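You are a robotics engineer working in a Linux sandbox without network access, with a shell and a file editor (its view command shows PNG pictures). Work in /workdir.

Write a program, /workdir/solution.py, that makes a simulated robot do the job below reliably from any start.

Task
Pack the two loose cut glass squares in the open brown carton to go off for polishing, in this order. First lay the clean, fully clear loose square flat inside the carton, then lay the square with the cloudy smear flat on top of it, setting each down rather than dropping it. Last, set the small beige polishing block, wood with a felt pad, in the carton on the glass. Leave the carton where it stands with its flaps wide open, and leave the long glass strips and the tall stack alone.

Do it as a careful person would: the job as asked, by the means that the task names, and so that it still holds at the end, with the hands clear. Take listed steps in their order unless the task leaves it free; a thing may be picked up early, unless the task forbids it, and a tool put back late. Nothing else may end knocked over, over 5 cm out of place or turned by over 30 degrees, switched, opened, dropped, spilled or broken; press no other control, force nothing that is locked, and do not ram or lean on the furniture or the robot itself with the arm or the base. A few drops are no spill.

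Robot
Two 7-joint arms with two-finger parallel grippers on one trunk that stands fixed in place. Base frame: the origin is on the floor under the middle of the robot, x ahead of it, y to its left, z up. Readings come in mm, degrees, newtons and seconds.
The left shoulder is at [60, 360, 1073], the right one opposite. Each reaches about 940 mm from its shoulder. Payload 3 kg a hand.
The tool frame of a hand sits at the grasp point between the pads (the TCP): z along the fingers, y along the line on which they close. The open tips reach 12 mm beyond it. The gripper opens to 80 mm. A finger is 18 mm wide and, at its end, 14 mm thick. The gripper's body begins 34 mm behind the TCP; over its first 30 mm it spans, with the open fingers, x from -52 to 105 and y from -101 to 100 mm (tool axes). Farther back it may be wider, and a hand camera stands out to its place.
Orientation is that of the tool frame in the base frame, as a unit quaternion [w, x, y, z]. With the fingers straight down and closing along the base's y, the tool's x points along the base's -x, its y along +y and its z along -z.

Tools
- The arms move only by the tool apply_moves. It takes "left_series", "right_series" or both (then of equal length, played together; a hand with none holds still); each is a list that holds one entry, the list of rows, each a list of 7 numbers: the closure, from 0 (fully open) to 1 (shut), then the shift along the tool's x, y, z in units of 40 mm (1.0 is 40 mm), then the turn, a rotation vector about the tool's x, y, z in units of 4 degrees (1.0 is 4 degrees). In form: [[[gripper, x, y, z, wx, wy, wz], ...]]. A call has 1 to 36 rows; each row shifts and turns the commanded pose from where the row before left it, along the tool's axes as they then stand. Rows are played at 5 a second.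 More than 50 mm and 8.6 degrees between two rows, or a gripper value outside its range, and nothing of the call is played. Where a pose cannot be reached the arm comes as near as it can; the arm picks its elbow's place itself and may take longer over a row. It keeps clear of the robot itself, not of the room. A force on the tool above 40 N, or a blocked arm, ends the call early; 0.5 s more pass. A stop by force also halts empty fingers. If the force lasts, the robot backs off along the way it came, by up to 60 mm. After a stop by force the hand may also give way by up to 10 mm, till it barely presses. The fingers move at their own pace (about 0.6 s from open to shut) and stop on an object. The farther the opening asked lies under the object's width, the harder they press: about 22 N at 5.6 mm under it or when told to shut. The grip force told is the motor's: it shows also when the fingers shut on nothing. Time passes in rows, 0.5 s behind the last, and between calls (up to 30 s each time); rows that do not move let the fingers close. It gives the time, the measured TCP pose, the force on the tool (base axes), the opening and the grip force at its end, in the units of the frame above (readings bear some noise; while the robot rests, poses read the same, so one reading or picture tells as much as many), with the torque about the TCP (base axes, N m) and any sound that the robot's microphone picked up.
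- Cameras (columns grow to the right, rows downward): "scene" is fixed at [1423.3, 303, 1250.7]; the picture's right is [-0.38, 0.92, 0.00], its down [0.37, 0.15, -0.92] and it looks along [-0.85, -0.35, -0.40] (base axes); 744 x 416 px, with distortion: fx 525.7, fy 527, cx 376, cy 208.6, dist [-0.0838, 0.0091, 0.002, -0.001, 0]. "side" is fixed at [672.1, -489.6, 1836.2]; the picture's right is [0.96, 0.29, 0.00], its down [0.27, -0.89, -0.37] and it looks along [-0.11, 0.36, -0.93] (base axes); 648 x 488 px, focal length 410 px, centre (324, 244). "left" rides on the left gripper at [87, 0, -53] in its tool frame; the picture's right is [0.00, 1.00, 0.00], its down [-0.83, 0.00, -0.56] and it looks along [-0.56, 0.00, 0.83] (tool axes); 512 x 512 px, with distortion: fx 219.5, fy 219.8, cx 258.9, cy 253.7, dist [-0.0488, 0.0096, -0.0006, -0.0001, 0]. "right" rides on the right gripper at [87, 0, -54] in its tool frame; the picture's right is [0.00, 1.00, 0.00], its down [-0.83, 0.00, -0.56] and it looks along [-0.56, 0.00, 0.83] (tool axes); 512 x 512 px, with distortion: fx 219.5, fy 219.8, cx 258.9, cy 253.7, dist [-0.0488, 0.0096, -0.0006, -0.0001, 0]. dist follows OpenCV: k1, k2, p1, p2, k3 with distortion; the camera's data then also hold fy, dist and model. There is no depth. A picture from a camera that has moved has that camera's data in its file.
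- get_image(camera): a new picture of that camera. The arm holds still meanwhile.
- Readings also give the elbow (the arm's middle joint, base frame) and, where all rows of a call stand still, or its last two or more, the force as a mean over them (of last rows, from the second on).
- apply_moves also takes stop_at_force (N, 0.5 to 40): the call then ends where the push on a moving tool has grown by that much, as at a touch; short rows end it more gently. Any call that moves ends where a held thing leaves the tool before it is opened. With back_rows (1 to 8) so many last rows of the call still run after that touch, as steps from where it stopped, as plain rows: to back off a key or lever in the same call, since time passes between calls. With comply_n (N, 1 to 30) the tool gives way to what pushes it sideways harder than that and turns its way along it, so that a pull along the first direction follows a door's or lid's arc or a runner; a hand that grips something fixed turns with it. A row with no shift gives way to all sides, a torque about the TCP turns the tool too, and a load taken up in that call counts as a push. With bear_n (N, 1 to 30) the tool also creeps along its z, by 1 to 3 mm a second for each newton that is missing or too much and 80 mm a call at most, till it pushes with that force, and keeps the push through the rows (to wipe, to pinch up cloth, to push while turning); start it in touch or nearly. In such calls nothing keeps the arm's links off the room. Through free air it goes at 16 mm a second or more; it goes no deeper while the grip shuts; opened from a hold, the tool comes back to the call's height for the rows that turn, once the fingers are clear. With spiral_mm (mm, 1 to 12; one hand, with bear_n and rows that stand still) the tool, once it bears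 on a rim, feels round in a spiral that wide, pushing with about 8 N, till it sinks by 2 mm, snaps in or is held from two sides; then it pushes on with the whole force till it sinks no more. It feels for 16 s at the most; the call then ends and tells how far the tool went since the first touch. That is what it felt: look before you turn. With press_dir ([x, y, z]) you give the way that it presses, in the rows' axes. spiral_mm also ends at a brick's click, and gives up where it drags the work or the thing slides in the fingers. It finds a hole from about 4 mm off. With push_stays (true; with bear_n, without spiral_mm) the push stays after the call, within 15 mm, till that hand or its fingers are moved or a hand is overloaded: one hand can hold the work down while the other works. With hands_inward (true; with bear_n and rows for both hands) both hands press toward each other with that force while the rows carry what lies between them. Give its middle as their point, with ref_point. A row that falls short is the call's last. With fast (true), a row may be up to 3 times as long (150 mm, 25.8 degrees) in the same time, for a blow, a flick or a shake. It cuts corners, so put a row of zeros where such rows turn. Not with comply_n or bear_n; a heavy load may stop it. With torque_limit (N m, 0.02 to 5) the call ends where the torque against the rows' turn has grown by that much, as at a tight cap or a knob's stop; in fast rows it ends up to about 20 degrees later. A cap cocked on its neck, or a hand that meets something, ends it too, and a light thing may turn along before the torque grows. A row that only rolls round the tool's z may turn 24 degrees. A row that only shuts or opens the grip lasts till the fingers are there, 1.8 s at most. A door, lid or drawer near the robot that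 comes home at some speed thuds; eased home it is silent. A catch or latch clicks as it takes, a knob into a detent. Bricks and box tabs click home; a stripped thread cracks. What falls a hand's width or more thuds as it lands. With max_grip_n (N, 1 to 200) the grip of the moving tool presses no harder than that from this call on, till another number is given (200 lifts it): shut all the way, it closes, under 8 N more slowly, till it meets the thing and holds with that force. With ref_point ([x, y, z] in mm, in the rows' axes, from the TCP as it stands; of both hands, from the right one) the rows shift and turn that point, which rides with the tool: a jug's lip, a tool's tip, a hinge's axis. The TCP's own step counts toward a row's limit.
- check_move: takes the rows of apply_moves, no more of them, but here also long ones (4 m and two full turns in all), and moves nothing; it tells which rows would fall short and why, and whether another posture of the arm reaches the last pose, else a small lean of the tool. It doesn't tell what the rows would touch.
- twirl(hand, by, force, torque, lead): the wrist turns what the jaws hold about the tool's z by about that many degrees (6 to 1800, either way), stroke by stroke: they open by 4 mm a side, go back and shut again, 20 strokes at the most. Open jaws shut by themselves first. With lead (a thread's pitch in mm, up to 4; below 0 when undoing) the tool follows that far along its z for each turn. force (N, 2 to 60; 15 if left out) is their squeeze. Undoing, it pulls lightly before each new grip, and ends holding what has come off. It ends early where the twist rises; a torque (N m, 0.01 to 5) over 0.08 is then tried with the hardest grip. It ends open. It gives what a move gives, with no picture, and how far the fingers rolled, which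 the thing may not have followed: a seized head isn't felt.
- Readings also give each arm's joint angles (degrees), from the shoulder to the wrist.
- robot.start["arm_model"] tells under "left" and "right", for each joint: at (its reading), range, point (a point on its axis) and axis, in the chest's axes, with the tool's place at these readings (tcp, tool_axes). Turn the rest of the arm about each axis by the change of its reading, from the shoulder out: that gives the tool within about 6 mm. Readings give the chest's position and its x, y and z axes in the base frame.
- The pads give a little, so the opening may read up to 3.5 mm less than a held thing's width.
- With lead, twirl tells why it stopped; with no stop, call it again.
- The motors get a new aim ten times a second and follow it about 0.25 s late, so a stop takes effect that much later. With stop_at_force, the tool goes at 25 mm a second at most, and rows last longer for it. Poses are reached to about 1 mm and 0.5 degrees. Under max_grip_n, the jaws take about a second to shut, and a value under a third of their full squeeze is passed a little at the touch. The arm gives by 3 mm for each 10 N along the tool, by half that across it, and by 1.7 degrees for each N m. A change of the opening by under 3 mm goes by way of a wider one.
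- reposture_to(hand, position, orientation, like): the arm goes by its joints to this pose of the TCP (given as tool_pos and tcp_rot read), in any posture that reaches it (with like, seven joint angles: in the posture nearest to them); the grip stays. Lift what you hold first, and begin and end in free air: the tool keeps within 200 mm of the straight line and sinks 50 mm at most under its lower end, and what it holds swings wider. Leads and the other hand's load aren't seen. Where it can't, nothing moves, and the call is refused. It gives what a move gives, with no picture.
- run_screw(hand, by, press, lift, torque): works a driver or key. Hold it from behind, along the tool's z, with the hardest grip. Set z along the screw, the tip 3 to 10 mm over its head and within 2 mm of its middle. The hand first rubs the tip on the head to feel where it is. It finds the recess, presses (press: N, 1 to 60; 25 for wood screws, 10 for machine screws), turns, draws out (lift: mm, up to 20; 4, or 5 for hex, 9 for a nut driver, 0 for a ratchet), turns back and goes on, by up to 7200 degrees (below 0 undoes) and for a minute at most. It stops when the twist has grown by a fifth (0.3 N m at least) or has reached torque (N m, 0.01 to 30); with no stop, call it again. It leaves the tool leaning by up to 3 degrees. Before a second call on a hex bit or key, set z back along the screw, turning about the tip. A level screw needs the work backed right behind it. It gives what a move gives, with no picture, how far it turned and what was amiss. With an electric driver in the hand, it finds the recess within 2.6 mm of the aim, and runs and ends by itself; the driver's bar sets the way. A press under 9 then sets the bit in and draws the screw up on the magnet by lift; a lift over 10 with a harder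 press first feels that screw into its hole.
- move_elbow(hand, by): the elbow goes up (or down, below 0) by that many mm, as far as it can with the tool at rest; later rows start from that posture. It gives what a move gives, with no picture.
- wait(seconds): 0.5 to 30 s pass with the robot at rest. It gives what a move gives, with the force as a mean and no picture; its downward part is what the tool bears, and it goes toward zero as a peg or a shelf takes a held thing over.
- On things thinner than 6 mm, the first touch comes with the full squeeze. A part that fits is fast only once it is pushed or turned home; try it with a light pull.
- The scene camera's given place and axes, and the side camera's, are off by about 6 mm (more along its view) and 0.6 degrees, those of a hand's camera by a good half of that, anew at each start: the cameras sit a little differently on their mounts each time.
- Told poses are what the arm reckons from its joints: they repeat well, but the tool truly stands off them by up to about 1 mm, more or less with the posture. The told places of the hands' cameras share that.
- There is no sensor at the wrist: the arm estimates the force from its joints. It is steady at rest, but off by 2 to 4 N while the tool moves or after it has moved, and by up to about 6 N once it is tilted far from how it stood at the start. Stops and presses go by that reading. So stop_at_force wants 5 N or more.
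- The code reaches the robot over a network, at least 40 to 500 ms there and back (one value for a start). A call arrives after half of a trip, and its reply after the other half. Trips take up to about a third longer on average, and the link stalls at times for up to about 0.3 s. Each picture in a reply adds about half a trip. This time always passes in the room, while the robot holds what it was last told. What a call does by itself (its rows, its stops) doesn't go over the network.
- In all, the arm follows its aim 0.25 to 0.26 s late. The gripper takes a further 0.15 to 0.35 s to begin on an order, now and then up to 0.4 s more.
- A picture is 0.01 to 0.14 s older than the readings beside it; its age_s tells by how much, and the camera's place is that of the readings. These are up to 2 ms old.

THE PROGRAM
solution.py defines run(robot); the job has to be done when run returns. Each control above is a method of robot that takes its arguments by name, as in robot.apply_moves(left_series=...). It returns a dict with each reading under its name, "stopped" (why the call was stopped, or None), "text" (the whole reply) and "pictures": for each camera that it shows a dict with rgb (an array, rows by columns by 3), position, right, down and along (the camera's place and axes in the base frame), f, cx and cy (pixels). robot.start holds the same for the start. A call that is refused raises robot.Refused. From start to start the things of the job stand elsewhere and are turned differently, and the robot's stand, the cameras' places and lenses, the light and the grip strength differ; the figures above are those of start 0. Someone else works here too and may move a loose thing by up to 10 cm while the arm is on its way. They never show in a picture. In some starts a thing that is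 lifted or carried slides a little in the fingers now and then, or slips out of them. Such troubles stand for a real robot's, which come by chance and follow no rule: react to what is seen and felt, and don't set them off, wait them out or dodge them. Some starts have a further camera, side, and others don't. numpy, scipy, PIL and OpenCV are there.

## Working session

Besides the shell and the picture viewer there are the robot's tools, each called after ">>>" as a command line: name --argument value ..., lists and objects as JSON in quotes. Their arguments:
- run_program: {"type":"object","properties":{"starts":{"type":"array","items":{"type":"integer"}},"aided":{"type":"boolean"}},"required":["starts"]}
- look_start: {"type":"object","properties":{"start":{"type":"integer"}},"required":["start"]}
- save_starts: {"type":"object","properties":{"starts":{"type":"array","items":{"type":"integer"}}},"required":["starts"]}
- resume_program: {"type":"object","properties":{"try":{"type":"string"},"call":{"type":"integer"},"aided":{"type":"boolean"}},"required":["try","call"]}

Start 0 reads:
t: 0.0
left_tool_pos: [594.4, 180.8, 1102.7]
left_tcp_rot: [0.0, 0.001, 1.0, 0.0]
left_contact_force: [0.0, 0.0, 0.0]
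left_ft_torque: [0.0, 0.0, 0.0]
left_opening: 79.9
left_gripper_force: 0.0
left_joint angles: [12.9, 1.5, 5.6, 112.0, -0.2, 66.6, 18.6]
left_elbow: [145.9, 332.0, 1387.1]
right_tool_pos: [462.9, -335.7, 1102.9]
right_tcp_rot: [0.0, 0.0, 1.0, 0.0]
right_contact_force: [0.0, 0.0, 0.0]
right_ft_torque: [0.0, 0.0, 0.0]
right_opening: 79.9
right_gripper_force: 0.1
right_joint angles: [1.3, -26.8, 1.9, 141.0, 1.0, 65.8, 2.6]
right_elbow: [-9.3, -359.0, 1392.1]
chest position: [0.1, 0.0, 1073.2]
chest axes: [[1.0, 0.0, 0.0], [0.0, 1.0, 0.0], [0.0, 0.0, 1.0]]
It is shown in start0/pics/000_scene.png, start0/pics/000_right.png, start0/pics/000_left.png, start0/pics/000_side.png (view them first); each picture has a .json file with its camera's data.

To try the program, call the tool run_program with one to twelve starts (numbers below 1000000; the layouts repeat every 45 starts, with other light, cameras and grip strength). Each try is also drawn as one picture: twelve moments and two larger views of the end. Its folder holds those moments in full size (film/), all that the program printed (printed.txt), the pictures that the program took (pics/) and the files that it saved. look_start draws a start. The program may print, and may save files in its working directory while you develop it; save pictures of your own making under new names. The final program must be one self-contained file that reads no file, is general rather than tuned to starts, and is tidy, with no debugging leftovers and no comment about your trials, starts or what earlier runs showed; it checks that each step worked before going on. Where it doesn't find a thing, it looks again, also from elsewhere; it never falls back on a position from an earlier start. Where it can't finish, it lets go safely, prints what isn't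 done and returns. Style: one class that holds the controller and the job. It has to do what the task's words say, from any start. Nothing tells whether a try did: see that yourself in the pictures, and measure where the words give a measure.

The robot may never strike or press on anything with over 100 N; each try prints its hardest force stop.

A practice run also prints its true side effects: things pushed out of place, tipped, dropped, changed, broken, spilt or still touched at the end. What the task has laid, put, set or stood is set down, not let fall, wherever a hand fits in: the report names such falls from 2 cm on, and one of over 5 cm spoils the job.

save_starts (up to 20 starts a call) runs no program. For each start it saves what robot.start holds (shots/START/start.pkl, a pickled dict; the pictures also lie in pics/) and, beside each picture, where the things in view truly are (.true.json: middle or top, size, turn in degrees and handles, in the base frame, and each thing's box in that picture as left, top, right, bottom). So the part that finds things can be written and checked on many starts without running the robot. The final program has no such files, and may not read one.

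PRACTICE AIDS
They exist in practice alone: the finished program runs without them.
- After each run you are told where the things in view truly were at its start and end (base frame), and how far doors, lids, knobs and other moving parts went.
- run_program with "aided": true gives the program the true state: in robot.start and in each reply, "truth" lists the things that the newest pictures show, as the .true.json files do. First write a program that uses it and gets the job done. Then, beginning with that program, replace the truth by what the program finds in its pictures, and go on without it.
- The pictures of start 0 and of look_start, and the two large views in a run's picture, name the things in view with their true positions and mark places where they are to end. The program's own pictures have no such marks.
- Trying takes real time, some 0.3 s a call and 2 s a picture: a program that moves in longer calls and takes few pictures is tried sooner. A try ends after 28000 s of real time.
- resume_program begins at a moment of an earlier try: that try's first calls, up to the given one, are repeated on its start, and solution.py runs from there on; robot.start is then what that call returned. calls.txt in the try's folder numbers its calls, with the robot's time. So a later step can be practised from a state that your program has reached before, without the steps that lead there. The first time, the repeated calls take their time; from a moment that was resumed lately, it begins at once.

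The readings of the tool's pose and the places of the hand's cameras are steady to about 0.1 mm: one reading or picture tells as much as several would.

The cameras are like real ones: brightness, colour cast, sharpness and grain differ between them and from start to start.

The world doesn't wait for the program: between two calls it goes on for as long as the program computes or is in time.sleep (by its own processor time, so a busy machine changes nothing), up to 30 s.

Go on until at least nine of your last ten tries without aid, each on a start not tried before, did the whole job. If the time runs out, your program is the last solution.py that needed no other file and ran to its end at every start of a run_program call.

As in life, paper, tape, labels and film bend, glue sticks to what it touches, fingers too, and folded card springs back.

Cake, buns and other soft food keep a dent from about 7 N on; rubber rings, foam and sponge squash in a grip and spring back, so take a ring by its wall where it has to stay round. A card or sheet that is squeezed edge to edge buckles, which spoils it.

```bash
cd /workdir; ls -laR . | head -50; for f in start0/pics/*.json; do echo $f; cat $f; echo; done; nproc; free -g; python3 -c "import cv2, scipy, numpy, PIL; print(cv2.__version__, scipy.__version__, numpy.__version__, PIL.__version__)"; pip list 2>/dev/null
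```

```text
.:
total 16
drwxr-xr-x  4 agent agent 4096 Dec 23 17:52 .
drwxr-xr-x 22 root  root  4096 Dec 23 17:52 ..
drwxr-xr-x  2 agent agent 4096 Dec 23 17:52 pics
drwxr-xr-x  3 agent agent 4096 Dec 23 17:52 start0

./pics:
total 8
drwxr-xr-x 2 agent agent 4096 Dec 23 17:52 .
drwxr-xr-x 4 agent agent 4096 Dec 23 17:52 ..

./start0:
total 12
drwxr-xr-x 3 agent agent 4096 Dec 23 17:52 .
drwxr-xr-x 4 agent agent 4096 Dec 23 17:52 ..
drwxr-xr-x 2 agent agent 4096 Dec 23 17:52 pics

./start0/pics:
total 1716
drwxr-xr-x 2 agent agent   4096 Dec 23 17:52 .
drwxr-xr-x 3 agent agent   4096 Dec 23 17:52 ..
-rw-r--r-- 1 agent agent    273 Jan  1  1970 000_left.json
-rw-r--r-- 1 agent agent 405830 Jan  1  1970 000_left.png
-rw-r--r-- 1 agent agent    272 Jan  1  1970 000_right.json
-rw-r--r-- 1 agent agent 290015 Jan  1  1970 000_right.png
-rw-r--r-- 1 agent agent    272 Jan  1  1970 000_scene.json
-rw-r--r-- 1 agent agent 467156 Jan  1  1970 000_scene.png
-rw-r--r-- 1 agent agent    195 Jan  1  1970 000_side.json
-rw-r--r-- 1 agent agent 559621 Jan  1  1970 000_side.png
start0/pics/000_left.json
{"position": [507.4, 180.4, 1156.3], "right": [0.0016, 1.0, -0.0011], "down": [0.827, -0.0008, 0.5623], "along": [0.5623, -0.0018, -0.827], "f": 219.5, "cx": 258.9, "cy": 253.7, "fy": 219.8, "dist": [-0.0488, 0.0096, -0.0006, -0.0001, 0], "model": "radial", "age_s": 0.048}
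start0/pics/000_right.json
{"position": [376.0, -335.3, 1156.7], "right": [0.0004, 1.0, -0.0014], "down": [0.8272, 0.0005, 0.562], "along": [0.562, -0.0015, -0.8272], "f": 219.5, "cx": 258.9, "cy": 253.7, "fy": 219.8, "dist": [-0.0488, 0.0096, -0.0006, -0.0001, 0], "model": "radial", "age_s": 0.04}
start0/pics/000_scene.json
{"position": [1423.3, 303.0, 1250.7], "right": [-0.3826, 0.9239, 0.0], "down": [0.3686, 0.1527, -0.917], "along": [-0.8472, -0.3508, -0.399], "f": 525.7, "cx": 376.0, "cy": 208.6, "fy": 527.0, "dist": [-0.0838, 0.0091, 0.002, -0.001, 0], "model": "radial", "age_s": 0.028}
start0/pics/000_side.json
{"position": [672.1, -489.6, 1836.2], "right": [0.9578, 0.2874, 0.0], "down": [0.2667, -0.8888, -0.3727], "along": [-0.1071, 0.3569, -0.928], "f": 410.3, "cx": 324.0, "cy": 244.0, "age_s": 0.047}
2
               total        used        free      shared  buff/cache   available
Mem:               3           0           3           0           0           3
Swap:              0           0           0
4.12.0 1.16.1 2.3.5 12.3.0
```

View /workdir/start0/pics/000_scene.png

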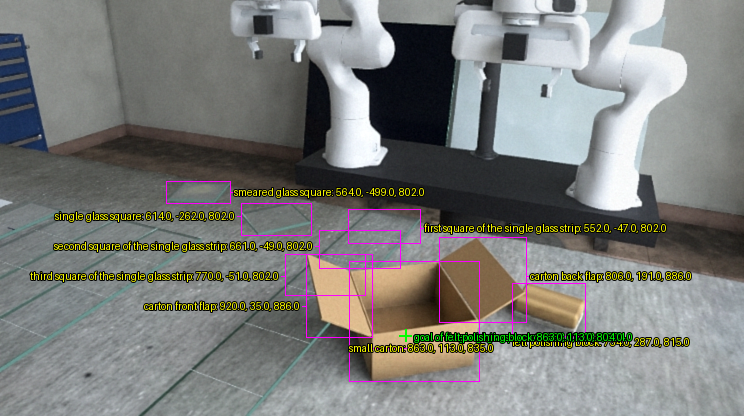

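View /workdir/start0/pics/000_side.png

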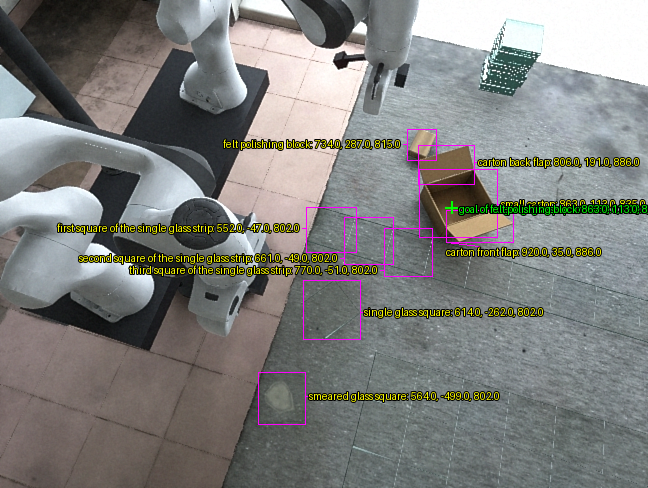

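View /workdir/start0/pics/000_left.png

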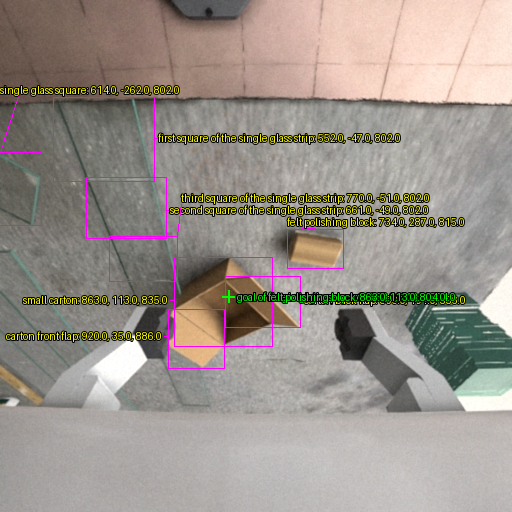

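View /workdir/start0/pics/000_right.png

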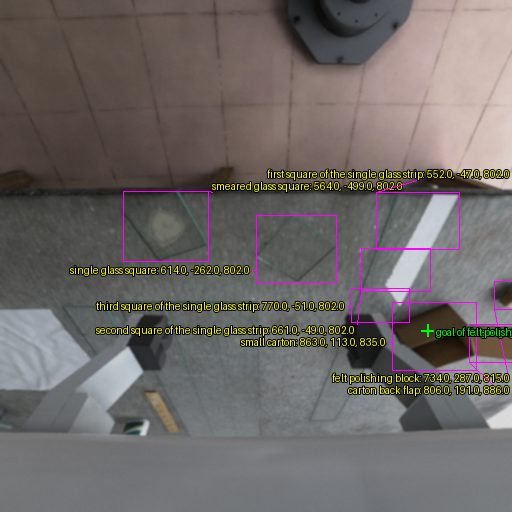

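>>> save_starts --starts '[0,1,2,3,4,5,6,7,8,9,10,11,12,13,14,15,16,17,18,19]'

```text
shots/0: start.pkl, pics/000_scene.true.json, pics/000_right.true.json, pics/000_left.true.json, pics/000_side.true.json
shots/1: start.pkl, pics/000_scene.true.json, pics/000_right.true.json, pics/000_left.true.json, pics/000_side.true.json
shots/2: start.pkl, pics/000_scene.true.json, pics/000_right.true.json, pics/000_left.true.json, pics/000_side.true.json
shots/3: start.pkl, pics/000_scene.true.json, pics/000_right.true.json, pics/000_left.true.json, pics/000_side.true.json
shots/4: start.pkl, pics/000_scene.true.json, pics/000_right.true.json, pics/000_left.true.json, pics/000_side.true.json
shots/5: start.pkl, pics/000_scene.true.json, pics/000_right.true.json, pics/000_left.true.json, pics/000_side.true.json
shots/6: start.pkl, pics/000_scene.true.json, pics/000_right.true.json, pics/000_left.true.json, pics/000_side.true.json
shots/7: start.pkl, pics/000_scene.true.json, pics/000_right.true.json, pics/000_left.true.json, pics/000_side.true.json
shots/8: start.pkl, pics/000_scene.true.json, pics/000_right.true.json, pics/000_left.true.json, pics/000_side.true.json
shots/9: start.pkl, pics/000_scene.true.json, pics/000_right.true.json, pics/000_left.true.json, pics/000_side.true.json
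shots/10: start.pkl, pics/000_scene.true.json, pics/000_right.true.json, pics/000_left.true.json, pics/000_side.true.json
shots/11: start.pkl, pics/000_scene.true.json, pics/000_right.true.json, pics/000_left.true.json, pics/000_side.true.json
shots/12: start.pkl, pics/000_scene.true.json, pics/000_right.true.json, pics/000_left.true.json, pics/000_side.true.json
shots/13: start.pkl, pics/000_scene.true.json, pics/000_right.true.json, pics/000_left.true.json, pics/000_side.true.json
shots/14: start.pkl, pics/000_scene.true.json, pics/000_right.true.json, pics/000_left.true.json, pics/000_side.true.json
shots/15: start.pkl, pics/000_scene.true.json, pics/000_right.true.json, pics/000_left.true.json, pics/000_side.true.json
shots/16: start.pkl, pics/000_scene.true.json, pics/000_right.true.json, pics/000_left.true.json, pics/000_side.true.json
shots/17: start.pkl, pics/000_scene.true.json, pics/000_right.true.json, pics/000_left.true.json, pics/000_side.true.json
shots/18: start.pkl, pics/000_scene.true.json, pics/000_right.true.json, pics/000_left.true.json, pics/000_side.true.json
shots/19: start.pkl, pics/000_scene.true.json, pics/000_right.true.json, pics/000_left.true.json, pics/000_side.true.json
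```

```bash
cd /workdir; ls -R shots/0 shots/1; cat shots/0/pics/000_side.true.json; python3 -c "
import pickle
d=pickle.load(open('shots/0/start.pkl','rb'))
for k,v in d.items():
    if k=='pictures':
        for c,p in v.items(): print(c,{a:(b if a!='rgb' else b.shape) for a,b in p.items()})
    else: print(k,repr(v))
"
```

```text
shots/0:
pics
start.pkl

shots/0/pics:
000_left.json
000_left.png
000_left.true.json
000_right.json
000_right.png
000_right.true.json
000_scene.json
000_scene.png
000_scene.true.json
000_side.json
000_side.png
000_side.true.json

shots/1:
pics
start.pkl

shots/1/pics:
000_left.json
000_left.png
000_left.true.json
000_right.json
000_right.png
000_right.true.json
000_scene.json
000_scene.png
000_scene.true.json
000_side.json
000_side.png
000_side.true.json
{"time_s": 0.0, "things": [{"name": "single glass square", "centre": [614.0, -262.0, 802.0], "size": [109.0, 109.0, 5.0], "yaw": -36.0, "tilt": 0, "foot_top_z": [800.0, 805.0], "box": [303, 280, 360, 339]}, {"name": "small carton", "top": [863.0, 113.0, 804.0], "size": [140.0, 124.0], "yaw": 36.0}, {"name": "smeared glass square", "centre": [564.0, -499.0, 802.0], "size": [109.0, 109.0, 5.0], "yaw": -70.0, "tilt": 0, "foot_top_z": [800.0, 805.0], "box": [258, 372, 305, 424]}, {"name": "felt polishing block", "centre": [734.0, 287.0, 815.0], "size": [90.0, 55.0, 30.0], "yaw": 80.0, "tilt": 0, "foot_top_z": [800.0, 830.0], "box": [407, 129, 436, 160]}, {"name": "carton back flap", "centre": [806.0, 191.0, 886.0], "handles": [[793.0, 210.0, 897.0]], "moves": "turns", "axis": [-0.81, -0.59, 0.0], "pivot": [824.0, 167.0, 870.0], "now": 150.0, "shut_open": [0.0, 150.0], "box": [418, 145, 474, 184]}, {"name": "first square of the single glass strip", "centre": [552.0, -47.0, 802.0], "size": [109.0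, 109.0, 5.0], "yaw": -91.0, "tilt": 0, "foot_top_z": [800.0, 805.0], "box": [306, 207, 356, 252]}, {"name": "second square of the single glass strip", "centre": [661.0, -49.0, 802.0], "size": [109.0, 109.0, 5.0], "yaw": -91.0, "tilt": 0, "foot_top_z": [800.0, 805.0], "box": [344, 217, 393, 264]}, {"name": "small carton", "centre": [863.0, 113.0, 835.0], "size": [150.0, 134.0, 70.0], "yaw": 36.0, "tilt": 0, "foot_top_z": [800.0, 870.0], "box": [419, 169, 497, 237]}, {"name": "carton front flap", "centre": [920.0, 35.0, 886.0], "handles": [[933.0, 16.0, 897.0]], "moves": "turns", "axis": [0.81, 0.59, 0.0], "pivot": [902.0, 59.0, 870.0], "now": 150.0, "shut_open": [0.0, 150.0], "box": [446, 210, 513, 242]}, {"name": "third square of the single glass strip", "centre": [770.0, -51.0, 802.0], "size": [109.0, 109.0, 5.0], "yaw": -91.0, "tilt": 0, "foot_top_z": [800.0, 805.0], "box": [384, 228, 432, 276]}]}stopped None
text 't: 0.0\nleft_tool_pos: [594.4, 180.8, 1102.7]\nleft_tcp_rot: [0.0, 0.001, 1.0, 0.0]\nleft_contact_force: [0.0, 0.0, 0.0]\nleft_ft_torque: [0.0, 0.0, 0.0]\nleft_opening: 79.9\nleft_gripper_force: 0.0\nleft_joint angles: [12.9, 1.5, 5.6, 112.0, -0.2, 66.6, 18.6]\nleft_elbow: [145.9, 332.0, 1387.1]\nright_tool_pos: [462.9, -335.7, 1102.9]\nright_tcp_rot: [0.0, 0.0, 1.0, 0.0]\nright_contact_force: [0.0, 0.0, 0.0]\nright_ft_torque: [0.0, 0.0, 0.0]\nright_opening: 79.9\nright_gripper_force: 0.1\nright_joint angles: [1.3, -26.8, 1.9, 141.0, 1.0, 65.8, 2.6]\nright_elbow: [-9.3, -359.0, 1392.1]\nchest position: [0.1, 0.0, 1073.2]\nchest axes: [[1.0, 0.0, 0.0], [0.0, 1.0, 0.0], [0.0, 0.0, 1.0]]'
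t 0.0
left_tool_pos [594.4, 180.8, 1102.7]
left_tcp_rot [0.0, 0.001, 1.0, 0.0]
left_contact_force [0.0, 0.0, 0.0]
left_ft_torque [0.0, 0.0, 0.0]
left_opening 79.9
left_gripper_force 0.0
left_joint angles [12.9, 1.5, 5.6, 112.0, -0.2, 66.6, 18.6]
left_elbow [145.9, 332.0, 1387.1]
right_tool_pos [462.9, -335.7, 1102.9]
right_tcp_rot [0.0, 0.0, 1.0, 0.0]
right_contact_force [0.0, 0.0, 0.0]
right_ft_torque [0.0, 0.0, 0.0]
right_opening 79.9
right_gripper_force 0.1
right_joint angles [1.3, -26.8, 1.9, 141.0, 1.0, 65.8, 2.6]
right_elbow [-9.3, -359.0, 1392.1]
chest position [0.1, 0.0, 1073.2]
chest axes [[1.0, 0.0, 0.0], [0.0, 1.0, 0.0], [0.0, 0.0, 1.0]]
scene {'position': array([1423.3,  303. , 1250.7]), 'right': array([-0.3826,  0.9239,  0.    ]), 'down': array([ 0.3686,  0.1527, -0.917 ]), 'along': array([-0.8472, -0.3508, -0.399 ]), 'f': 525.7, 'cx': 376.0, 'cy': 208.6, 'fy': 527.0, 'dist': array([-0.0838,  0.0091,  0.002 , -0.001 ,  0.    ]), 'model': 'radial', 'age_s': 0.028, 'rgb': (416, 744, 3)}
right {'position': array([ 376. , -335.3, 1156.7]), 'right': array([ 4.0e-04,  1.0e+00, -1.4e-03]), 'down': array([8.272e-01, 5.000e-04, 5.620e-01]), 'along': array([ 0.562 , -0.0015, -0.8272]), 'f': 219.5, 'cx': 258.9, 'cy': 253.7, 'fy': 219.8, 'dist': array([-0.0488,  0.0096, -0.0006, -0.0001,  0.    ]), 'model': 'radial', 'age_s': 0.04, 'rgb': (512, 512, 3)}
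left {'position': array([ 507.4,  180.4, 1156.3]), 'right': array([ 0.0016,  1.    , -0.0011]), 'down': array([ 8.270e-01, -8.000e-04,  5.623e-01]), 'along': array([ 0.5623, -0.0018, -0.827 ]), 'f': 219.5, 'cx': 258.9, 'cy': 253.7, 'fy': 219.8, 'dist': array([-0.0488,  0.0096, -0.0006, -0.0001,  0.    ]), 'model': 'radial', 'age_s': 0.048, 'rgb': (512, 512, 3)}
side {'position': array([ 672.1, -489.6, 1836.2]), 'right': array([0.9578, 0.2874, 0.    ]), 'down': array([ 0.2667, -0.8888, -0.3727]), 'along': array([-0.1071,  0.3569, -0.928 ]), 'f': 410.3, 'cx': 324.0, 'cy': 244.0, 'age_s': 0.047, 'rgb': (488, 648, 3)}
arm_model {'left': {'at': [12.94, 1.45, 5.64, 111.97, -0.18, 66.58, 18.56], 'range': [[-164.0, 164.0], [-99.0, 99.0], [-164.0, 164.0], [6.0, 174.0], [-164.0, 164.0], [-33.0, 179.0], [-209.0, 119.0]], 'point': [[60.0, 360.0, 0.0], [60.0, 360.0, 0.0], [67.8, 358.2, 315.9], [146.0, 331.9, 313.8], [511.0, 209.0, 236.9], [511.0, 209.0, 236.9], [594.4, 180.9, 129.9]], 'axis': [[0.0, 0.0, -1.0], [0.2239, 0.9746, 0.0], [-0.0247, 0.0057, -0.9997], [0.3187, 0.9479, -0.0025], [-0.8695, 0.2934, 0.3974], [0.3198, 0.9475, 0.0004], [-0.0001, -0.0003, 1.0]], 'slides': [False, False, False, False, False, False, False], 'tcp': [594.4, 180.9, 29.9], 'tool_axes': [[-1.0, 0.0016, -0.0001], [0.0016, 1.0, 0.0003], [0.0001, 0.0003, -1.0]]}, 'right': {'at': [1.29, -26.76, 1.94, 140.98, 0.95, 65.78, 2.64], 'range': [[-164.0, 164.0], [-99.0, 99.0], [-164.0, 164.0], [6.0, 174.0], [-164.0, 164.0], [-33.0, 179.0], [-209.0, 119.0]], 'point': [[60.0, -360.0, 0.0], [60.0, -360.0, 0.0], [-82.2, -363.2, 282.2], [-8.7, -358.7, 319.3], [374.9, -339.8, 236.9], [374.9, -339.8, 236.9], [462.7, -335.7, 129.9]], 'axis': [[0.0, 0.0, 1.0], [-0.0225, 0.9997, 0.0], [-0.4501, -0.0101, 0.8929], [-0.0527, 0.9985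, -0.0153], [0.9109, 0.0418, -0.4105], [-0.0459, 0.9989, -0.0001], [-0.0002, -0.0001, -1.0]], 'slides': [False, False, False, False, False, False, False], 'tcp': [462.7, -335.7, 29.9], 'tool_axes': [[-1.0, 0.0001, 0.0002], [0.0001, 1.0, -0.0001], [-0.0002, -0.0001, -1.0]]}}
```

>>> save_starts --starts '[20,21,22,23,24,25,26,27,28,29,30,31,32,33,34]'

```text
shots/20: start.pkl, pics/000_scene.true.json, pics/000_right.true.json, pics/000_left.true.json, pics/000_side.true.json
shots/21: start.pkl, pics/000_scene.true.json, pics/000_right.true.json, pics/000_left.true.json, pics/000_side.true.json
shots/22: start.pkl, pics/000_scene.true.json, pics/000_right.true.json, pics/000_left.true.json, pics/000_side.true.json
shots/23: start.pkl, pics/000_scene.true.json, pics/000_right.true.json, pics/000_left.true.json, pics/000_side.true.json
shots/24: start.pkl, pics/000_scene.true.json, pics/000_right.true.json, pics/000_left.true.json, pics/000_side.true.json
shots/25: start.pkl, pics/000_scene.true.json, pics/000_right.true.json, pics/000_left.true.json, pics/000_side.true.json
shots/26: start.pkl, pics/000_scene.true.json, pics/000_right.true.json, pics/000_left.true.json, pics/000_side.true.json
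shots/27: start.pkl, pics/000_scene.true.json, pics/000_right.true.json, pics/000_left.true.json, pics/000_side.true.json
shots/28: start.pkl, pics/000_scene.true.json, pics/000_right.true.json, pics/000_left.true.json, pics/000_side.true.json
shots/29: start.pkl, pics/000_scene.true.json, pics/000_right.true.json, pics/000_left.true.json, pics/000_side.true.json
shots/30: start.pkl, pics/000_scene.true.json, pics/000_right.true.json, pics/000_left.true.json, pics/000_side.true.json
shots/31: start.pkl, pics/000_scene.true.json, pics/000_right.true.json, pics/000_left.true.json, pics/000_side.true.json
shots/32: start.pkl, pics/000_scene.true.json, pics/000_right.true.json, pics/000_left.true.json, pics/000_side.true.json
shots/33: start.pkl, pics/000_scene.true.json, pics/000_right.true.json, pics/000_left.true.json, pics/000_side.true.json
shots/34: start.pkl, pics/000_scene.true.json, pics/000_right.true.json, pics/000_left.true.json, pics/000_side.true.json
```

```bash
cd /workdir; cat > tr.py <<'E'
import json,glob,pickle,sys
def truth(s):
    T={}
    for f in glob.glob(f'/workdir/shots/{s}/pics/*.true.json'):
        for t in json.load(open(f))['things']:
            n=t['name']
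            if 'top' in t: n+='_top'
            T[n]=t
    return T
def start(s): return pickle.load(open(f'/workdir/shots/{s}/start.pkl','rb'))
if __name__=='__main__':
  for s in range(35):
    T=truth(s); d=start(s)
    print(s,list(d['pictures']),d['left_tool_pos'],d['right_tool_pos'],d['chest position'])
    for n,t in T.items():
        if 'flap' in n: continue
        if 'second' in n or 'third' in n: continue
        print('    ',n[:22].ljust(22),t.get('centre',t.get('top')),t.get('size'),t.get('yaw'))
E
python3 tr.py
```

```text
0 ['scene', 'right', 'left', 'side'] [594.4, 180.8, 1102.7] [462.9, -335.7, 1102.9] [0.1, 0.0, 1073.2]
     single glass square    [614.0, -262.0, 802.0] [109.0, 109.0, 5.0] -36.0
     small carton_top       [863.0, 113.0, 804.0] [140.0, 124.0] 36.0
     smeared glass square   [564.0, -499.0, 802.0] [109.0, 109.0, 5.0] -70.0
     felt polishing block   [734.0, 287.0, 815.0] [90.0, 55.0, 30.0] 80.0
     first square of the si [552.0, -47.0, 802.0] [109.0, 109.0, 5.0] -91.0
     small carton           [863.0, 113.0, 835.0] [150.0, 134.0, 70.0] 36.0
1 ['scene', 'right', 'left', 'side'] [536.5, 320.7, 1099.6] [628.5, -154.5, 1124.3] [0.1, -0.1, 1073.0]
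     single glass square    [794.0, -119.0, 802.0] [109.0, 109.0, 5.0] -32.0
     small carton_top       [869.0, 339.0, 804.0] [140.0, 124.0] 158.0
     smeared glass square   [675.0, -331.0, 802.0] [109.0, 109.0, 5.0] -8.0
     felt polishing block   [662.0, 340.0, 815.0] [90.0, 55.0, 30.0] -79.0
     first square of the si [602.0, 53.0, 802.0] [109.0, 109.0, 5.0] -91.0
     first square of the le [856.0, -288.0, 802.0] [109.0, 109.0, 5.0] -90.0
     small carton           [869.0, 339.0, 835.0] [150.0, 134.0, 70.0] 158.0
2 ['scene', 'right', 'left', 'side'] [543.1, 258.6, 1065.3] [484.3, -188.8, 1088.1] [-0.2, 0.0, 1073.0]
     single glass square    [790.0, -115.0, 802.0] [109.0, 109.0, 5.0] -122.0
     small carton_top       [657.0, 230.0, 804.0] [140.0, 124.0] 133.0
     smeared glass square   [670.0, -339.0, 802.0] [109.0, 109.0, 5.0] -14.0
     felt polishing block   [859.0, 367.0, 815.0] [90.0, 55.0, 30.0] -79.0
     small carton           [657.0, 230.0, 835.0] [150.0, 134.0, 70.0] 133.0
     first square of the si [553.0, 53.0, 802.0] [109.0, 109.0, 5.0] -91.0
     first square of the le [806.0, -288.0, 802.0] [109.0, 109.0, 5.0] -90.0
3 ['scene', 'right', 'left', 'side'] [495.9, 170.7, 1104.5] [573.0, -324.8, 1106.0] [0.0, -0.2, 1073.0]
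     single glass square    [730.0, -243.0, 802.0] [109.0, 109.0, 5.0] -58.0
     small carton_top       [889.0, 190.0, 804.0] [140.0, 124.0] -10.0
     smeared glass square   [600.0, -407.0, 802.0] [109.0, 109.0, 5.0] -168.0
     felt polishing block   [859.0, 336.0, 815.0] [90.0, 55.0, 30.0] -44.0
     first square of the si [552.0, -47.0, 802.0] [109.0, 109.0, 5.0] -91.0
     first square of the le [806.0, -388.0, 802.0] [109.0, 109.0, 5.0] -90.0
     first square of the mi [806.0, -498.0, 802.0] [109.0, 109.0, 5.0] -90.0
4 ['scene', 'right', 'left', 'side'] [569.0, 285.2, 1092.8] [499.9, -233.5, 1154.6] [0.1, 0.1, 1073.0]
     single glass square    [621.0, -205.0, 802.0] [109.0, 109.0, 5.0] 169.0
     small carton_top       [846.0, 314.0, 804.0] [140.0, 124.0] 151.0
     smeared glass square   [583.0, -488.0, 802.0] [109.0, 109.0, 5.0] 139.0
     felt polishing block   [647.0, 493.0, 815.0] [90.0, 55.0, 30.0] 85.0
     small carton           [846.0, 314.0, 835.0] [150.0, 134.0, 70.0] 151.0
     first square of the si [552.0, 3.0, 802.0] [109.0, 109.0, 5.0] -91.0
5 ['scene', 'right', 'left', 'side'] [544.8, 269.9, 1100.1] [602.2, -299.9, 1049.8] [0.1, 0.1, 1073.1]
     single glass square    [687.0, -226.0, 802.0] [109.0, 109.0, 5.0] 111.0
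     small carton_top       [571.0, 246.0, 804.0] [140.0, 124.0] 52.0
     smeared glass square   [549.0, -465.0, 802.0] [109.0, 109.0, 5.0] -85.0
     felt polishing block   [768.0, 417.0, 815.0] [90.0, 55.0, 30.0] 28.0
     small carton           [571.0, 246.0, 835.0] [150.0, 134.0, 70.0] 52.0
     first square of the le [756.0, -388.0, 802.0] [109.0, 109.0, 5.0] -90.0
     first square of the mi [756.0, -498.0, 802.0] [109.0, 109.0, 5.0] -90.0
     first square of the si [502.0, -47.0, 802.0] [109.0, 109.0, 5.0] -91.0
     fourth square of the s [829.0, -52.0, 802.0] [109.0, 109.0, 5.0] -91.0
     first square of the ri [757.0, -608.0, 802.0] [109.0, 109.0, 5.0] -90.0
6 ['scene', 'right', 'left', 'side'] [585.4, 201.8, 1086.3] [610.8, -309.9, 1137.3] [0.0, 0.1, 1072.9]
     single glass square    [541.0, -138.0, 802.0] [109.0, 109.0, 5.0] 137.0
     small carton_top       [668.0, 164.0, 804.0] [140.0, 124.0] -26.0
     smeared glass square   [555.0, -359.0, 802.0] [109.0, 109.0, 5.0] 0.0
     felt polishing block   [628.0, 379.0, 815.0] [90.0, 55.0, 30.0] 35.0
     small carton           [668.0, 164.0, 835.0] [150.0, 134.0, 70.0] -26.0
     first square of the si [502.0, 3.0, 802.0] [109.0, 109.0, 5.0] -91.0
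     first square of the le [756.0, -338.0, 802.0] [109.0, 109.0, 5.0] -90.0
     first square of the mi [756.0, -448.0, 802.0] [109.0, 109.0, 5.0] -90.0
     fourth square of the s [829.0, -2.0, 802.0] [109.0, 109.0, 5.0] -91.0
     first square of the ri [757.0, -558.0, 802.0] [109.0, 109.0, 5.0] -90.0
7 ['scene', 'right', 'left', 'side'] [615.1, 283.6, 1054.7] [531.0, -239.4, 1112.2] [0.0, 0.1, 1073.1]
     single glass square    [644.0, -219.0, 802.0] [109.0, 109.0, 5.0] 74.0
     small carton_top       [699.0, 203.0, 804.0] [140.0, 124.0] 147.0
     smeared glass square   [610.0, -564.0, 802.0] [109.0, 109.0, 5.0] -24.0
     felt polishing block   [745.0, 405.0, 815.0] [90.0, 55.0, 30.0] 143.0
     small carton           [699.0, 203.0, 835.0] [150.0, 134.0, 70.0] 147.0
     first square of the si [602.0, 3.0, 802.0] [109.0, 109.0, 5.0] -91.0
8 ['scene', 'right', 'left', 'side'] [493.2, 207.9, 1150.6] [648.8, -241.7, 1116.7] [0.2, -0.1, 1073.1]
     single glass square    [581.0, -121.0, 802.0] [109.0, 109.0, 5.0] 83.0
     small carton_top       [664.0, 236.0, 804.0] [140.0, 124.0] 101.0
     smeared glass square   [573.0, -466.0, 802.0] [109.0, 109.0, 5.0] 127.0
     felt polishing block   [779.0, 520.0, 815.0] [90.0, 55.0, 30.0] -164.0
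     first square of the le [756.0, -338.0, 802.0] [109.0, 109.0, 5.0] -90.0
     small carton           [664.0, 236.0, 835.0] [150.0, 134.0, 70.0] 101.0
     first square of the mi [756.0, -448.0, 802.0] [109.0, 109.0, 5.0] -90.0
     first square of the si [502.0, 3.0, 802.0] [109.0, 109.0, 5.0] -91.0
     fourth square of the s [829.0, -2.0, 802.0] [109.0, 109.0, 5.0] -91.0
9 ['scene', 'right', 'left', 'side'] [532.9, 178.9, 1051.5] [532.9, -209.3, 1143.7] [0.1, -0.1, 1072.9]
     single glass square    [508.0, -266.0, 802.0] [109.0, 109.0, 5.0] 114.0
     small carton_top       [886.0, 199.0, 804.0] [140.0, 124.0] 9.0
     smeared glass square   [578.0, -450.0, 802.0] [109.0, 109.0, 5.0] -177.0
     felt polishing block   [743.0, 502.0, 815.0] [90.0, 55.0, 30.0] -95.0
     first square of the si [502.0, 3.0, 802.0] [109.0, 109.0, 5.0] -91.0
     small carton           [886.0, 199.0, 835.0] [150.0, 134.0, 70.0] 9.0
     fourth square of the s [829.0, -2.0, 802.0] [109.0, 109.0, 5.0] -91.0
     first square of the le [756.0, -338.0, 802.0] [109.0, 109.0, 5.0] -90.0
10 ['scene', 'right', 'left', 'side'] [540.1, 148.6, 1106.7] [622.7, -269.1, 1085.7] [-0.1, -0.1, 1073.0]
     single glass square    [557.0, -218.0, 802.0] [109.0, 109.0, 5.0] -111.0
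     small carton_top       [608.0, 188.0, 804.0] [140.0, 124.0] -102.0
     smeared glass square   [624.0, -438.0, 802.0] [109.0, 109.0, 5.0] 111.0
     felt polishing block   [701.0, 362.0, 815.0] [90.0, 55.0, 30.0] -103.0
     small carton           [608.0, 188.0, 835.0] [150.0, 134.0, 70.0] -102.0
     first square of the le [756.0, -388.0, 802.0] [109.0, 109.0, 5.0] -90.0
     first square of the si [502.0, -47.0, 802.0] [109.0, 109.0, 5.0] -91.0
     first square of the mi [756.0, -498.0, 802.0] [109.0, 109.0, 5.0] -90.0
     fourth square of the s [829.0, -52.0, 802.0] [109.0, 109.0, 5.0] -91.0
11 ['scene', 'right', 'left', 'side'] [594.0, 325.8, 1118.2] [634.6, -145.3, 1086.8] [0.0, 0.0, 1072.9]
     single glass square    [761.0, -111.0, 802.0] [109.0, 109.0, 5.0] 14.0
     small carton_top       [931.0, 441.0, 804.0] [140.0, 124.0] 136.0
     smeared glass square   [631.0, -364.0, 802.0] [109.0, 109.0, 5.0] -79.0
     felt polishing block   [716.0, 541.0, 815.0] [90.0, 55.0, 30.0] 12.0
     first square of the si [553.0, 53.0, 802.0] [109.0, 109.0, 5.0] -91.0
     first square of the le [806.0, -288.0, 802.0] [109.0, 109.0, 5.0] -90.0
     first square of the mi [806.0, -398.0, 802.0] [109.0, 109.0, 5.0] -90.0
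     fourth square of the s [879.0, 48.0, 802.0] [109.0, 109.0, 5.0] -91.0
12 ['scene', 'right', 'left', 'side'] [610.3, 325.0, 1057.7] [588.4, -174.3, 1143.0] [-0.1, 0.1, 1073.0]
     single glass square    [635.0, -282.0, 802.0] [109.0, 109.0, 5.0] 72.0
     small carton_top       [857.0, 351.0, 804.0] [140.0, 124.0] 27.0
     smeared glass square   [677.0, -430.0, 802.0] [109.0, 109.0, 5.0] 5.0
     felt polishing block   [677.0, 467.0, 815.0] [90.0, 55.0, 30.0] 165.0
     small carton           [857.0, 351.0, 835.0] [150.0, 134.0, 70.0] 27.0
     first square of the si [602.0, 3.0, 802.0] [109.0, 109.0, 5.0] -91.0
13 ['scene', 'right', 'left', 'side'] [551.9, 186.4, 1145.8] [504.8, -247.8, 1125.3] [0.1, 0.1, 1073.0]
     single glass square    [570.0, -272.0, 802.0] [109.0, 109.0, 5.0] 130.0
     small carton_top       [741.0, 267.0, 804.0] [140.0, 124.0] -152.0
     smeared glass square   [593.0, -466.0, 802.0] [109.0, 109.0, 5.0] 76.0
     felt polishing block   [617.0, 490.0, 815.0] [90.0, 55.0, 30.0] 76.0
     small carton           [741.0, 267.0, 835.0] [150.0, 134.0, 70.0] -152.0
     first square of the si [552.0, 3.0, 802.0] [109.0, 109.0, 5.0] -91.0
14 ['scene', 'right', 'left', 'side'] [460.7, 253.8, 1078.8] [518.2, -226.6, 1141.0] [0.0, 0.0, 1072.9]
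     single glass square    [730.0, -138.0, 802.0] [109.0, 109.0, 5.0] -86.0
     small carton_top       [966.0, 296.0, 804.0] [140.0, 124.0] -18.0
     smeared glass square   [675.0, -409.0, 802.0] [109.0, 109.0, 5.0] -149.0
     felt polishing block   [885.0, 452.0, 815.0] [90.0, 55.0, 30.0] 59.0
     first square of the si [553.0, 53.0, 802.0] [109.0, 109.0, 5.0] -91.0
     first square of the le [806.0, -288.0, 802.0] [109.0, 109.0, 5.0] -90.0
15 ['scene', 'right', 'left', 'side'] [446.4, 257.2, 1127.5] [531.0, -124.1, 1104.3] [-0.0, 0.2, 1073.2]
     single glass square    [636.0, -118.0, 802.0] [109.0, 109.0, 5.0] -93.0
     small carton_top       [670.0, 242.0, 804.0] [140.0, 124.0] -101.0
     smeared glass square   [573.0, -465.0, 802.0] [109.0, 109.0, 5.0] 47.0
     felt polishing block   [668.0, 555.0, 815.0] [90.0, 55.0, 30.0] -102.0
     first square of the si [552.0, 3.0, 802.0] [109.0, 109.0, 5.0] -91.0
     small carton           [670.0, 242.0, 835.0] [150.0, 134.0, 70.0] -101.0
16 ['scene', 'right', 'left', 'side'] [532.3, 305.2, 1113.3] [505.5, -185.2, 1137.7] [0.1, 0.0, 1073.0]
     single glass square    [693.0, -156.0, 802.0] [109.0, 109.0, 5.0] 98.0
     small carton_top       [817.0, 305.0, 804.0] [140.0, 124.0] -10.0
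     smeared glass square   [519.0, -445.0, 802.0] [109.0, 109.0, 5.0] -135.0
     felt polishing block   [615.0, 498.0, 815.0] [90.0, 55.0, 30.0] 45.0
     first square of the si [502.0, 3.0, 802.0] [109.0, 109.0, 5.0] -91.0
     small carton           [817.0, 305.0, 835.0] [150.0, 134.0, 70.0] -10.0
     first square of the le [756.0, -338.0, 802.0] [109.0, 109.0, 5.0] -90.0
17 ['scene', 'right', 'left', 'side'] [478.0, 205.0, 1068.8] [554.2, -230.7, 1119.4] [-0.3, 0.0, 1072.8]
     single glass square    [727.0, -202.0, 802.0] [109.0, 109.0, 5.0] 106.0
     small carton_top       [855.0, 411.0, 804.0] [140.0, 124.0] -136.0
     smeared glass square   [643.0, -514.0, 802.0] [109.0, 109.0, 5.0] -23.0
     felt polishing block   [628.0, 267.0, 815.0] [90.0, 55.0, 30.0] 52.0
     first square of the si [552.0, 3.0, 802.0] [109.0, 109.0, 5.0] -91.0
     first square of the le [806.0, -338.0, 802.0] [109.0, 109.0, 5.0] -90.0
18 ['scene', 'right', 'left', 'side'] [529.8, 306.0, 1047.9] [625.8, -121.1, 1104.0] [0.1, -0.0, 1073.0]
     single glass square    [669.0, -101.0, 802.0] [109.0, 109.0, 5.0] 73.0
     small carton_top       [717.0, 269.0, 804.0] [140.0, 124.0] -98.0
     smeared glass square   [638.0, -283.0, 802.0] [109.0, 109.0, 5.0] 136.0
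     felt polishing block   [775.0, 504.0, 815.0] [90.0, 55.0, 30.0] -76.0
     small carton           [717.0, 269.0, 835.0] [150.0, 134.0, 70.0] -98.0
     first square of the si [553.0, 53.0, 802.0] [109.0, 109.0, 5.0] -91.0
     first square of the le [806.0, -288.0, 802.0] [109.0, 109.0, 5.0] -90.0
     fourth square of the s [879.0, 48.0, 802.0] [109.0, 109.0, 5.0] -91.0
     first square of the mi [806.0, -398.0, 802.0] [109.0, 109.0, 5.0] -90.0
19 ['scene', 'right', 'left', 'side'] [543.9, 144.3, 1083.6] [605.6, -245.9, 1146.6] [0.0, -0.0, 1072.9]
     single glass square    [547.0, -351.0, 802.0] [109.0, 109.0, 5.0] 176.0
     small carton_top       [812.0, 297.0, 804.0] [140.0, 124.0] -176.0
     smeared glass square   [523.0, -535.0, 802.0] [109.0, 109.0, 5.0] 47.0
     felt polishing block   [691.0, 448.0, 815.0] [90.0, 55.0, 30.0] 120.0
     first square of the si [502.0, -47.0, 802.0] [109.0, 109.0, 5.0] -91.0
     first square of the le [756.0, -388.0, 802.0] [109.0, 109.0, 5.0] -90.0
     small carton           [812.0, 297.0, 835.0] [150.0, 134.0, 70.0] -176.0
     fourth square of the s [829.0, -52.0, 802.0] [109.0, 109.0, 5.0] -91.0
20 ['scene', 'right', 'left', 'side'] [499.7, 252.6, 1129.7] [510.2, -202.3, 1133.9] [-0.1, 0.0, 1072.8]
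     single glass square    [687.0, -214.0, 802.0] [109.0, 109.0, 5.0] 151.0
     small carton_top       [897.0, 243.0, 804.0] [140.0, 124.0] -141.0
     smeared glass square   [735.0, -477.0, 802.0] [109.0, 109.0, 5.0] 85.0
     felt polishing block   [964.0, 420.0, 815.0] [90.0, 55.0, 30.0] -17.0
     first square of the si [602.0, 3.0, 802.0] [109.0, 109.0, 5.0] -91.0
21 ['scene', 'right', 'left', 'side'] [639.8, 258.5, 1092.0] [465.8, -270.1, 1104.1] [-0.0, 0.0, 1073.0]
     single glass square    [605.0, -219.0, 802.0] [109.0, 109.0, 5.0] 35.0
     small carton_top       [929.0, 244.0, 804.0] [140.0, 124.0] -133.0
     smeared glass square   [676.0, -448.0, 802.0] [109.0, 109.0, 5.0] -57.0
     felt polishing block   [708.0, 344.0, 815.0] [90.0, 55.0, 30.0] -86.0
     small carton           [929.0, 244.0, 835.0] [150.0, 134.0, 70.0] -133.0
     first square of the si [552.0, 3.0, 802.0] [109.0, 109.0, 5.0] -91.0
22 ['scene', 'right', 'left', 'side'] [529.1, 239.6, 1075.1] [571.9, -323.4, 1060.0] [-0.1, 0.1, 1073.0]
     single glass square    [800.0, -144.0, 802.0] [109.0, 109.0, 5.0] -29.0
     small carton_top       [674.0, 172.0, 804.0] [140.0, 124.0] 28.0
     smeared glass square   [617.0, -409.0, 802.0] [109.0, 109.0, 5.0] -28.0
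     felt polishing block   [757.0, 332.0, 815.0] [90.0, 55.0, 30.0] 0.0
     small carton           [674.0, 172.0, 835.0] [150.0, 134.0, 70.0] 28.0
     first square of the si [602.0, 3.0, 802.0] [109.0, 109.0, 5.0] -91.0
     first square of the le [856.0, -338.0, 802.0] [109.0, 109.0, 5.0] -90.0
     first square of the mi [856.0, -448.0, 802.0] [109.0, 109.0, 5.0] -90.0
23 ['scene', 'right', 'left', 'side'] [643.3, 198.4, 1049.1] [626.7, -225.5, 1148.9] [0.0, -0.1, 1073.1]
     single glass square    [611.0, -194.0, 802.0] [109.0, 109.0, 5.0] 144.0
     small carton_top       [897.0, 127.0, 804.0] [140.0, 124.0] -6.0
     smeared glass square   [653.0, -417.0, 802.0] [109.0, 109.0, 5.0] -48.0
     felt polishing block   [867.0, 435.0, 815.0] [90.0, 55.0, 30.0] -30.0
     small carton           [897.0, 127.0, 835.0] [150.0, 134.0, 70.0] -6.0
     first square of the si [602.0, -47.0, 802.0] [109.0, 109.0, 5.0] -91.0
     first square of the le [856.0, -388.0, 802.0] [109.0, 109.0, 5.0] -90.0
24 ['scene', 'right', 'left', 'side'] [629.3, 177.1, 1101.2] [502.6, -254.9, 1076.2] [-0.0, -0.1, 1073.0]
     single glass square    [626.0, -222.0, 802.0] [109.0, 109.0, 5.0] 178.0
     small carton_top       [786.0, 133.0, 804.0] [140.0, 124.0] 20.0
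     smeared glass square   [621.0, -564.0, 802.0] [109.0, 109.0, 5.0] 0.0
     felt polishing block   [891.0, 331.0, 815.0] [90.0, 55.0, 30.0] 19.0
     small carton           [786.0, 133.0, 835.0] [150.0, 134.0, 70.0] 20.0
     first square of the si [552.0, -47.0, 802.0] [109.0, 109.0, 5.0] -91.0
     first square of the le [806.0, -388.0, 802.0] [109.0, 109.0, 5.0] -90.0
25 ['scene', 'right', 'left', 'side'] [612.7, 254.5, 1067.6] [455.7, -236.4, 1137.6] [-0.1, -0.1, 1072.8]
     single glass square    [498.0, -273.0, 802.0] [109.0, 109.0, 5.0] -173.0
     small carton_top       [622.0, 236.0, 804.0] [140.0, 124.0] 110.0
     smeared glass square   [587.0, -542.0, 802.0] [109.0, 109.0, 5.0] 113.0
     felt polishing block   [865.0, 532.0, 815.0] [90.0, 55.0, 30.0] -134.0
     small carton           [622.0, 236.0, 835.0] [150.0, 134.0, 70.0] 110.0
     first square of the si [502.0, 3.0, 802.0] [109.0, 109.0, 5.0] -91.0
     fourth square of the s [829.0, -2.0, 802.0] [109.0, 109.0, 5.0] -91.0
26 ['scene', 'right', 'left', 'side'] [512.2, 276.9, 1102.7] [509.7, -222.7, 1117.8] [-0.2, -0.1, 1073.0]
     single glass square    [787.0, -167.0, 802.0] [109.0, 109.0, 5.0] 117.0
     small carton_top       [946.0, 251.0, 804.0] [140.0, 124.0] -109.0
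     smeared glass square   [587.0, -360.0, 802.0] [109.0, 109.0, 5.0] 92.0
     felt polishing block   [788.0, 291.0, 815.0] [90.0, 55.0, 30.0] 128.0
     first square of the si [552.0, 3.0, 802.0] [109.0, 109.0, 5.0] -91.0
     first square of the le [806.0, -338.0, 802.0] [109.0, 109.0, 5.0] -90.0
27 ['scene', 'right', 'left', 'side'] [595.4, 252.0, 1153.7] [624.3, -307.5, 1063.7] [-0.0, -0.1, 1073.0]
     single glass square    [613.0, -234.0, 802.0] [109.0, 109.0, 5.0] 98.0
     small carton_top       [792.0, 318.0, 804.0] [140.0, 124.0] 140.0
     smeared glass square   [675.0, -539.0, 802.0] [109.0, 109.0, 5.0] -75.0
     felt polishing block   [711.0, 516.0, 815.0] [90.0, 55.0, 30.0] -152.0
     first square of the le [806.0, -338.0, 802.0] [109.0, 109.0, 5.0] -90.0
     first square of the mi [806.0, -448.0, 802.0] [109.0, 109.0, 5.0] -90.0
     small carton           [792.0, 318.0, 835.0] [150.0, 134.0, 70.0] 140.0
     first square of the ri [807.0, -558.0, 802.0] [109.0, 109.0, 5.0] -90.0
     first square of the si [552.0, 3.0, 802.0] [109.0, 109.0, 5.0] -91.0
28 ['scene', 'right', 'left', 'side'] [458.5, 239.5, 1141.3] [574.7, -238.3, 1128.3] [0.1, 0.1, 1072.9]
     single glass square    [574.0, -168.0, 802.0] [109.0, 109.0, 5.0] -143.0
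     small carton_top       [884.0, 208.0, 804.0] [140.0, 124.0] -51.0
     smeared glass square   [665.0, -370.0, 802.0] [109.0, 109.0, 5.0] 23.0
     felt polishing block   [827.0, 604.0, 815.0] [90.0, 55.0, 30.0] -9.0
     first square of the si [553.0, 53.0, 802.0] [109.0, 109.0, 5.0] -91.0
     first square of the le [806.0, -288.0, 802.0] [109.0, 109.0, 5.0] -90.0
     first square of the mi [806.0, -398.0, 802.0] [109.0, 109.0, 5.0] -90.0
29 ['scene', 'right', 'left', 'side'] [617.3, 221.1, 1098.4] [466.2, -253.8, 1103.8] [-0.0, -0.0, 1073.0]
     single glass square    [741.0, -160.0, 802.0] [109.0, 109.0, 5.0] -36.0
     small carton_top       [689.0, 197.0, 804.0] [140.0, 124.0] -144.0
     smeared glass square   [516.0, -492.0, 802.0] [109.0, 109.0, 5.0] -143.0
     felt polishing block   [804.0, 393.0, 815.0] [90.0, 55.0, 30.0] 84.0
     small carton           [689.0, 197.0, 835.0] [150.0, 134.0, 70.0] -144.0
     first square of the si [502.0, 3.0, 802.0] [109.0, 109.0, 5.0] -91.0
     first square of the le [756.0, -338.0, 802.0] [109.0, 109.0, 5.0] -90.0
     fourth square of the s [829.0, -2.0, 802.0] [109.0, 109.0, 5.0] -91.0
30 ['scene', 'right', 'left', 'side'] [627.2, 249.7, 1051.7] [573.8, -253.4, 1046.2] [0.1, -0.2, 1073.1]
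     single glass square    [625.0, -215.0, 802.0] [109.0, 109.0, 5.0] 132.0
     small carton_top       [949.0, 108.0, 804.0] [140.0, 124.0] 32.0
     smeared glass square   [610.0, -465.0, 802.0] [109.0, 109.0, 5.0] 62.0
     felt polishing block   [865.0, 409.0, 815.0] [90.0, 55.0, 30.0] -40.0
     first square of the si [552.0, -47.0, 802.0] [109.0, 109.0, 5.0] -91.0
     first square of the le [806.0, -388.0, 802.0] [109.0, 109.0, 5.0] -90.0
     first square of the mi [806.0, -498.0, 802.0] [109.0, 109.0, 5.0] -90.0
     small carton           [949.0, 108.0, 835.0] [150.0, 134.0, 70.0] 32.0
     fourth square of the s [879.0, -52.0, 802.0] [109.0, 109.0, 5.0] -91.0
31 ['scene', 'right', 'left', 'side'] [471.4, 259.9, 1126.2] [605.4, -179.6, 1131.4] [-0.0, 0.1, 1072.9]
     single glass square    [598.0, -144.0, 802.0] [109.0, 109.0, 5.0] -32.0
     small carton_top       [583.0, 396.0, 804.0] [140.0, 124.0] -2.0
     smeared glass square   [551.0, -442.0, 802.0] [109.0, 109.0, 5.0] 163.0
     felt polishing block   [844.0, 576.0, 815.0] [90.0, 55.0, 30.0] -13.0
     small carton           [583.0, 396.0, 835.0] [150.0, 134.0, 70.0] -2.0
     first square of the le [756.0, -288.0, 802.0] [109.0, 109.0, 5.0] -90.0
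     first square of the si [503.0, 53.0, 802.0] [109.0, 109.0, 5.0] -91.0
     first square of the mi [756.0, -398.0, 802.0] [109.0, 109.0, 5.0] -90.0
32 ['scene', 'right', 'left', 'side'] [495.1, 256.2, 1136.1] [474.7, -201.9, 1084.7] [-0.1, 0.0, 1073.0]
     single glass square    [669.0, -166.0, 802.0] [109.0, 109.0, 5.0] 136.0
     small carton_top       [724.0, 372.0, 804.0] [140.0, 124.0] 86.0
     smeared glass square   [582.0, -383.0, 802.0] [109.0, 109.0, 5.0] 76.0
     felt polishing block   [875.0, 388.0, 815.0] [90.0, 55.0, 30.0] -127.0
     first square of the si [502.0, 3.0, 802.0] [109.0, 109.0, 5.0] -91.0
     small carton           [724.0, 372.0, 835.0] [150.0, 134.0, 70.0] 86.0
     first square of the le [756.0, -338.0, 802.0] [109.0, 109.0, 5.0] -90.0
33 ['scene', 'right', 'left', 'side'] [609.8, 258.4, 1154.8] [648.2, -259.4, 1070.8] [0.0, 0.1, 1073.0]
     single glass square    [754.0, -185.0, 802.0] [109.0, 109.0, 5.0] 122.0
     small carton_top       [944.0, 169.0, 804.0] [140.0, 124.0] -80.0
     smeared glass square   [595.0, -409.0, 802.0] [109.0, 109.0, 5.0] -116.0
     felt polishing block   [763.0, 182.0, 815.0] [90.0, 55.0, 30.0] -78.0
     first square of the le [806.0, -388.0, 802.0] [109.0, 109.0, 5.0] -90.0
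     first square of the si [552.0, -47.0, 802.0] [109.0, 109.0, 5.0] -91.0
     first square of the mi [806.0, -498.0, 802.0] [109.0, 109.0, 5.0] -90.0
     fourth square of the s [879.0, -52.0, 802.0] [109.0, 109.0, 5.0] -91.0
34 ['scene', 'right', 'left', 'side'] [545.8, 290.1, 1089.9] [568.0, -267.4, 1079.2] [0.0, 0.2, 1073.1]
     single glass square    [698.0, -204.0, 802.0] [109.0, 109.0, 5.0] -162.0
     small carton_top       [855.0, 216.0, 804.0] [140.0, 124.0] 15.0
     smeared glass square   [717.0, -367.0, 802.0] [109.0, 109.0, 5.0] 161.0
     felt polishing block   [870.0, 493.0, 815.0] [90.0, 55.0, 30.0] -82.0
     first square of the si [602.0, 3.0, 802.0] [109.0, 109.0, 5.0] -91.0
     first square of the le [856.0, -338.0, 802.0] [109.0, 109.0, 5.0] -90.0
     small carton           [855.0, 216.0, 835.0] [150.0, 134.0, 70.0] 15.0
     first square of the mi [856.0, -448.0, 802.0] [109.0, 109.0, 5.0] -90.0
```

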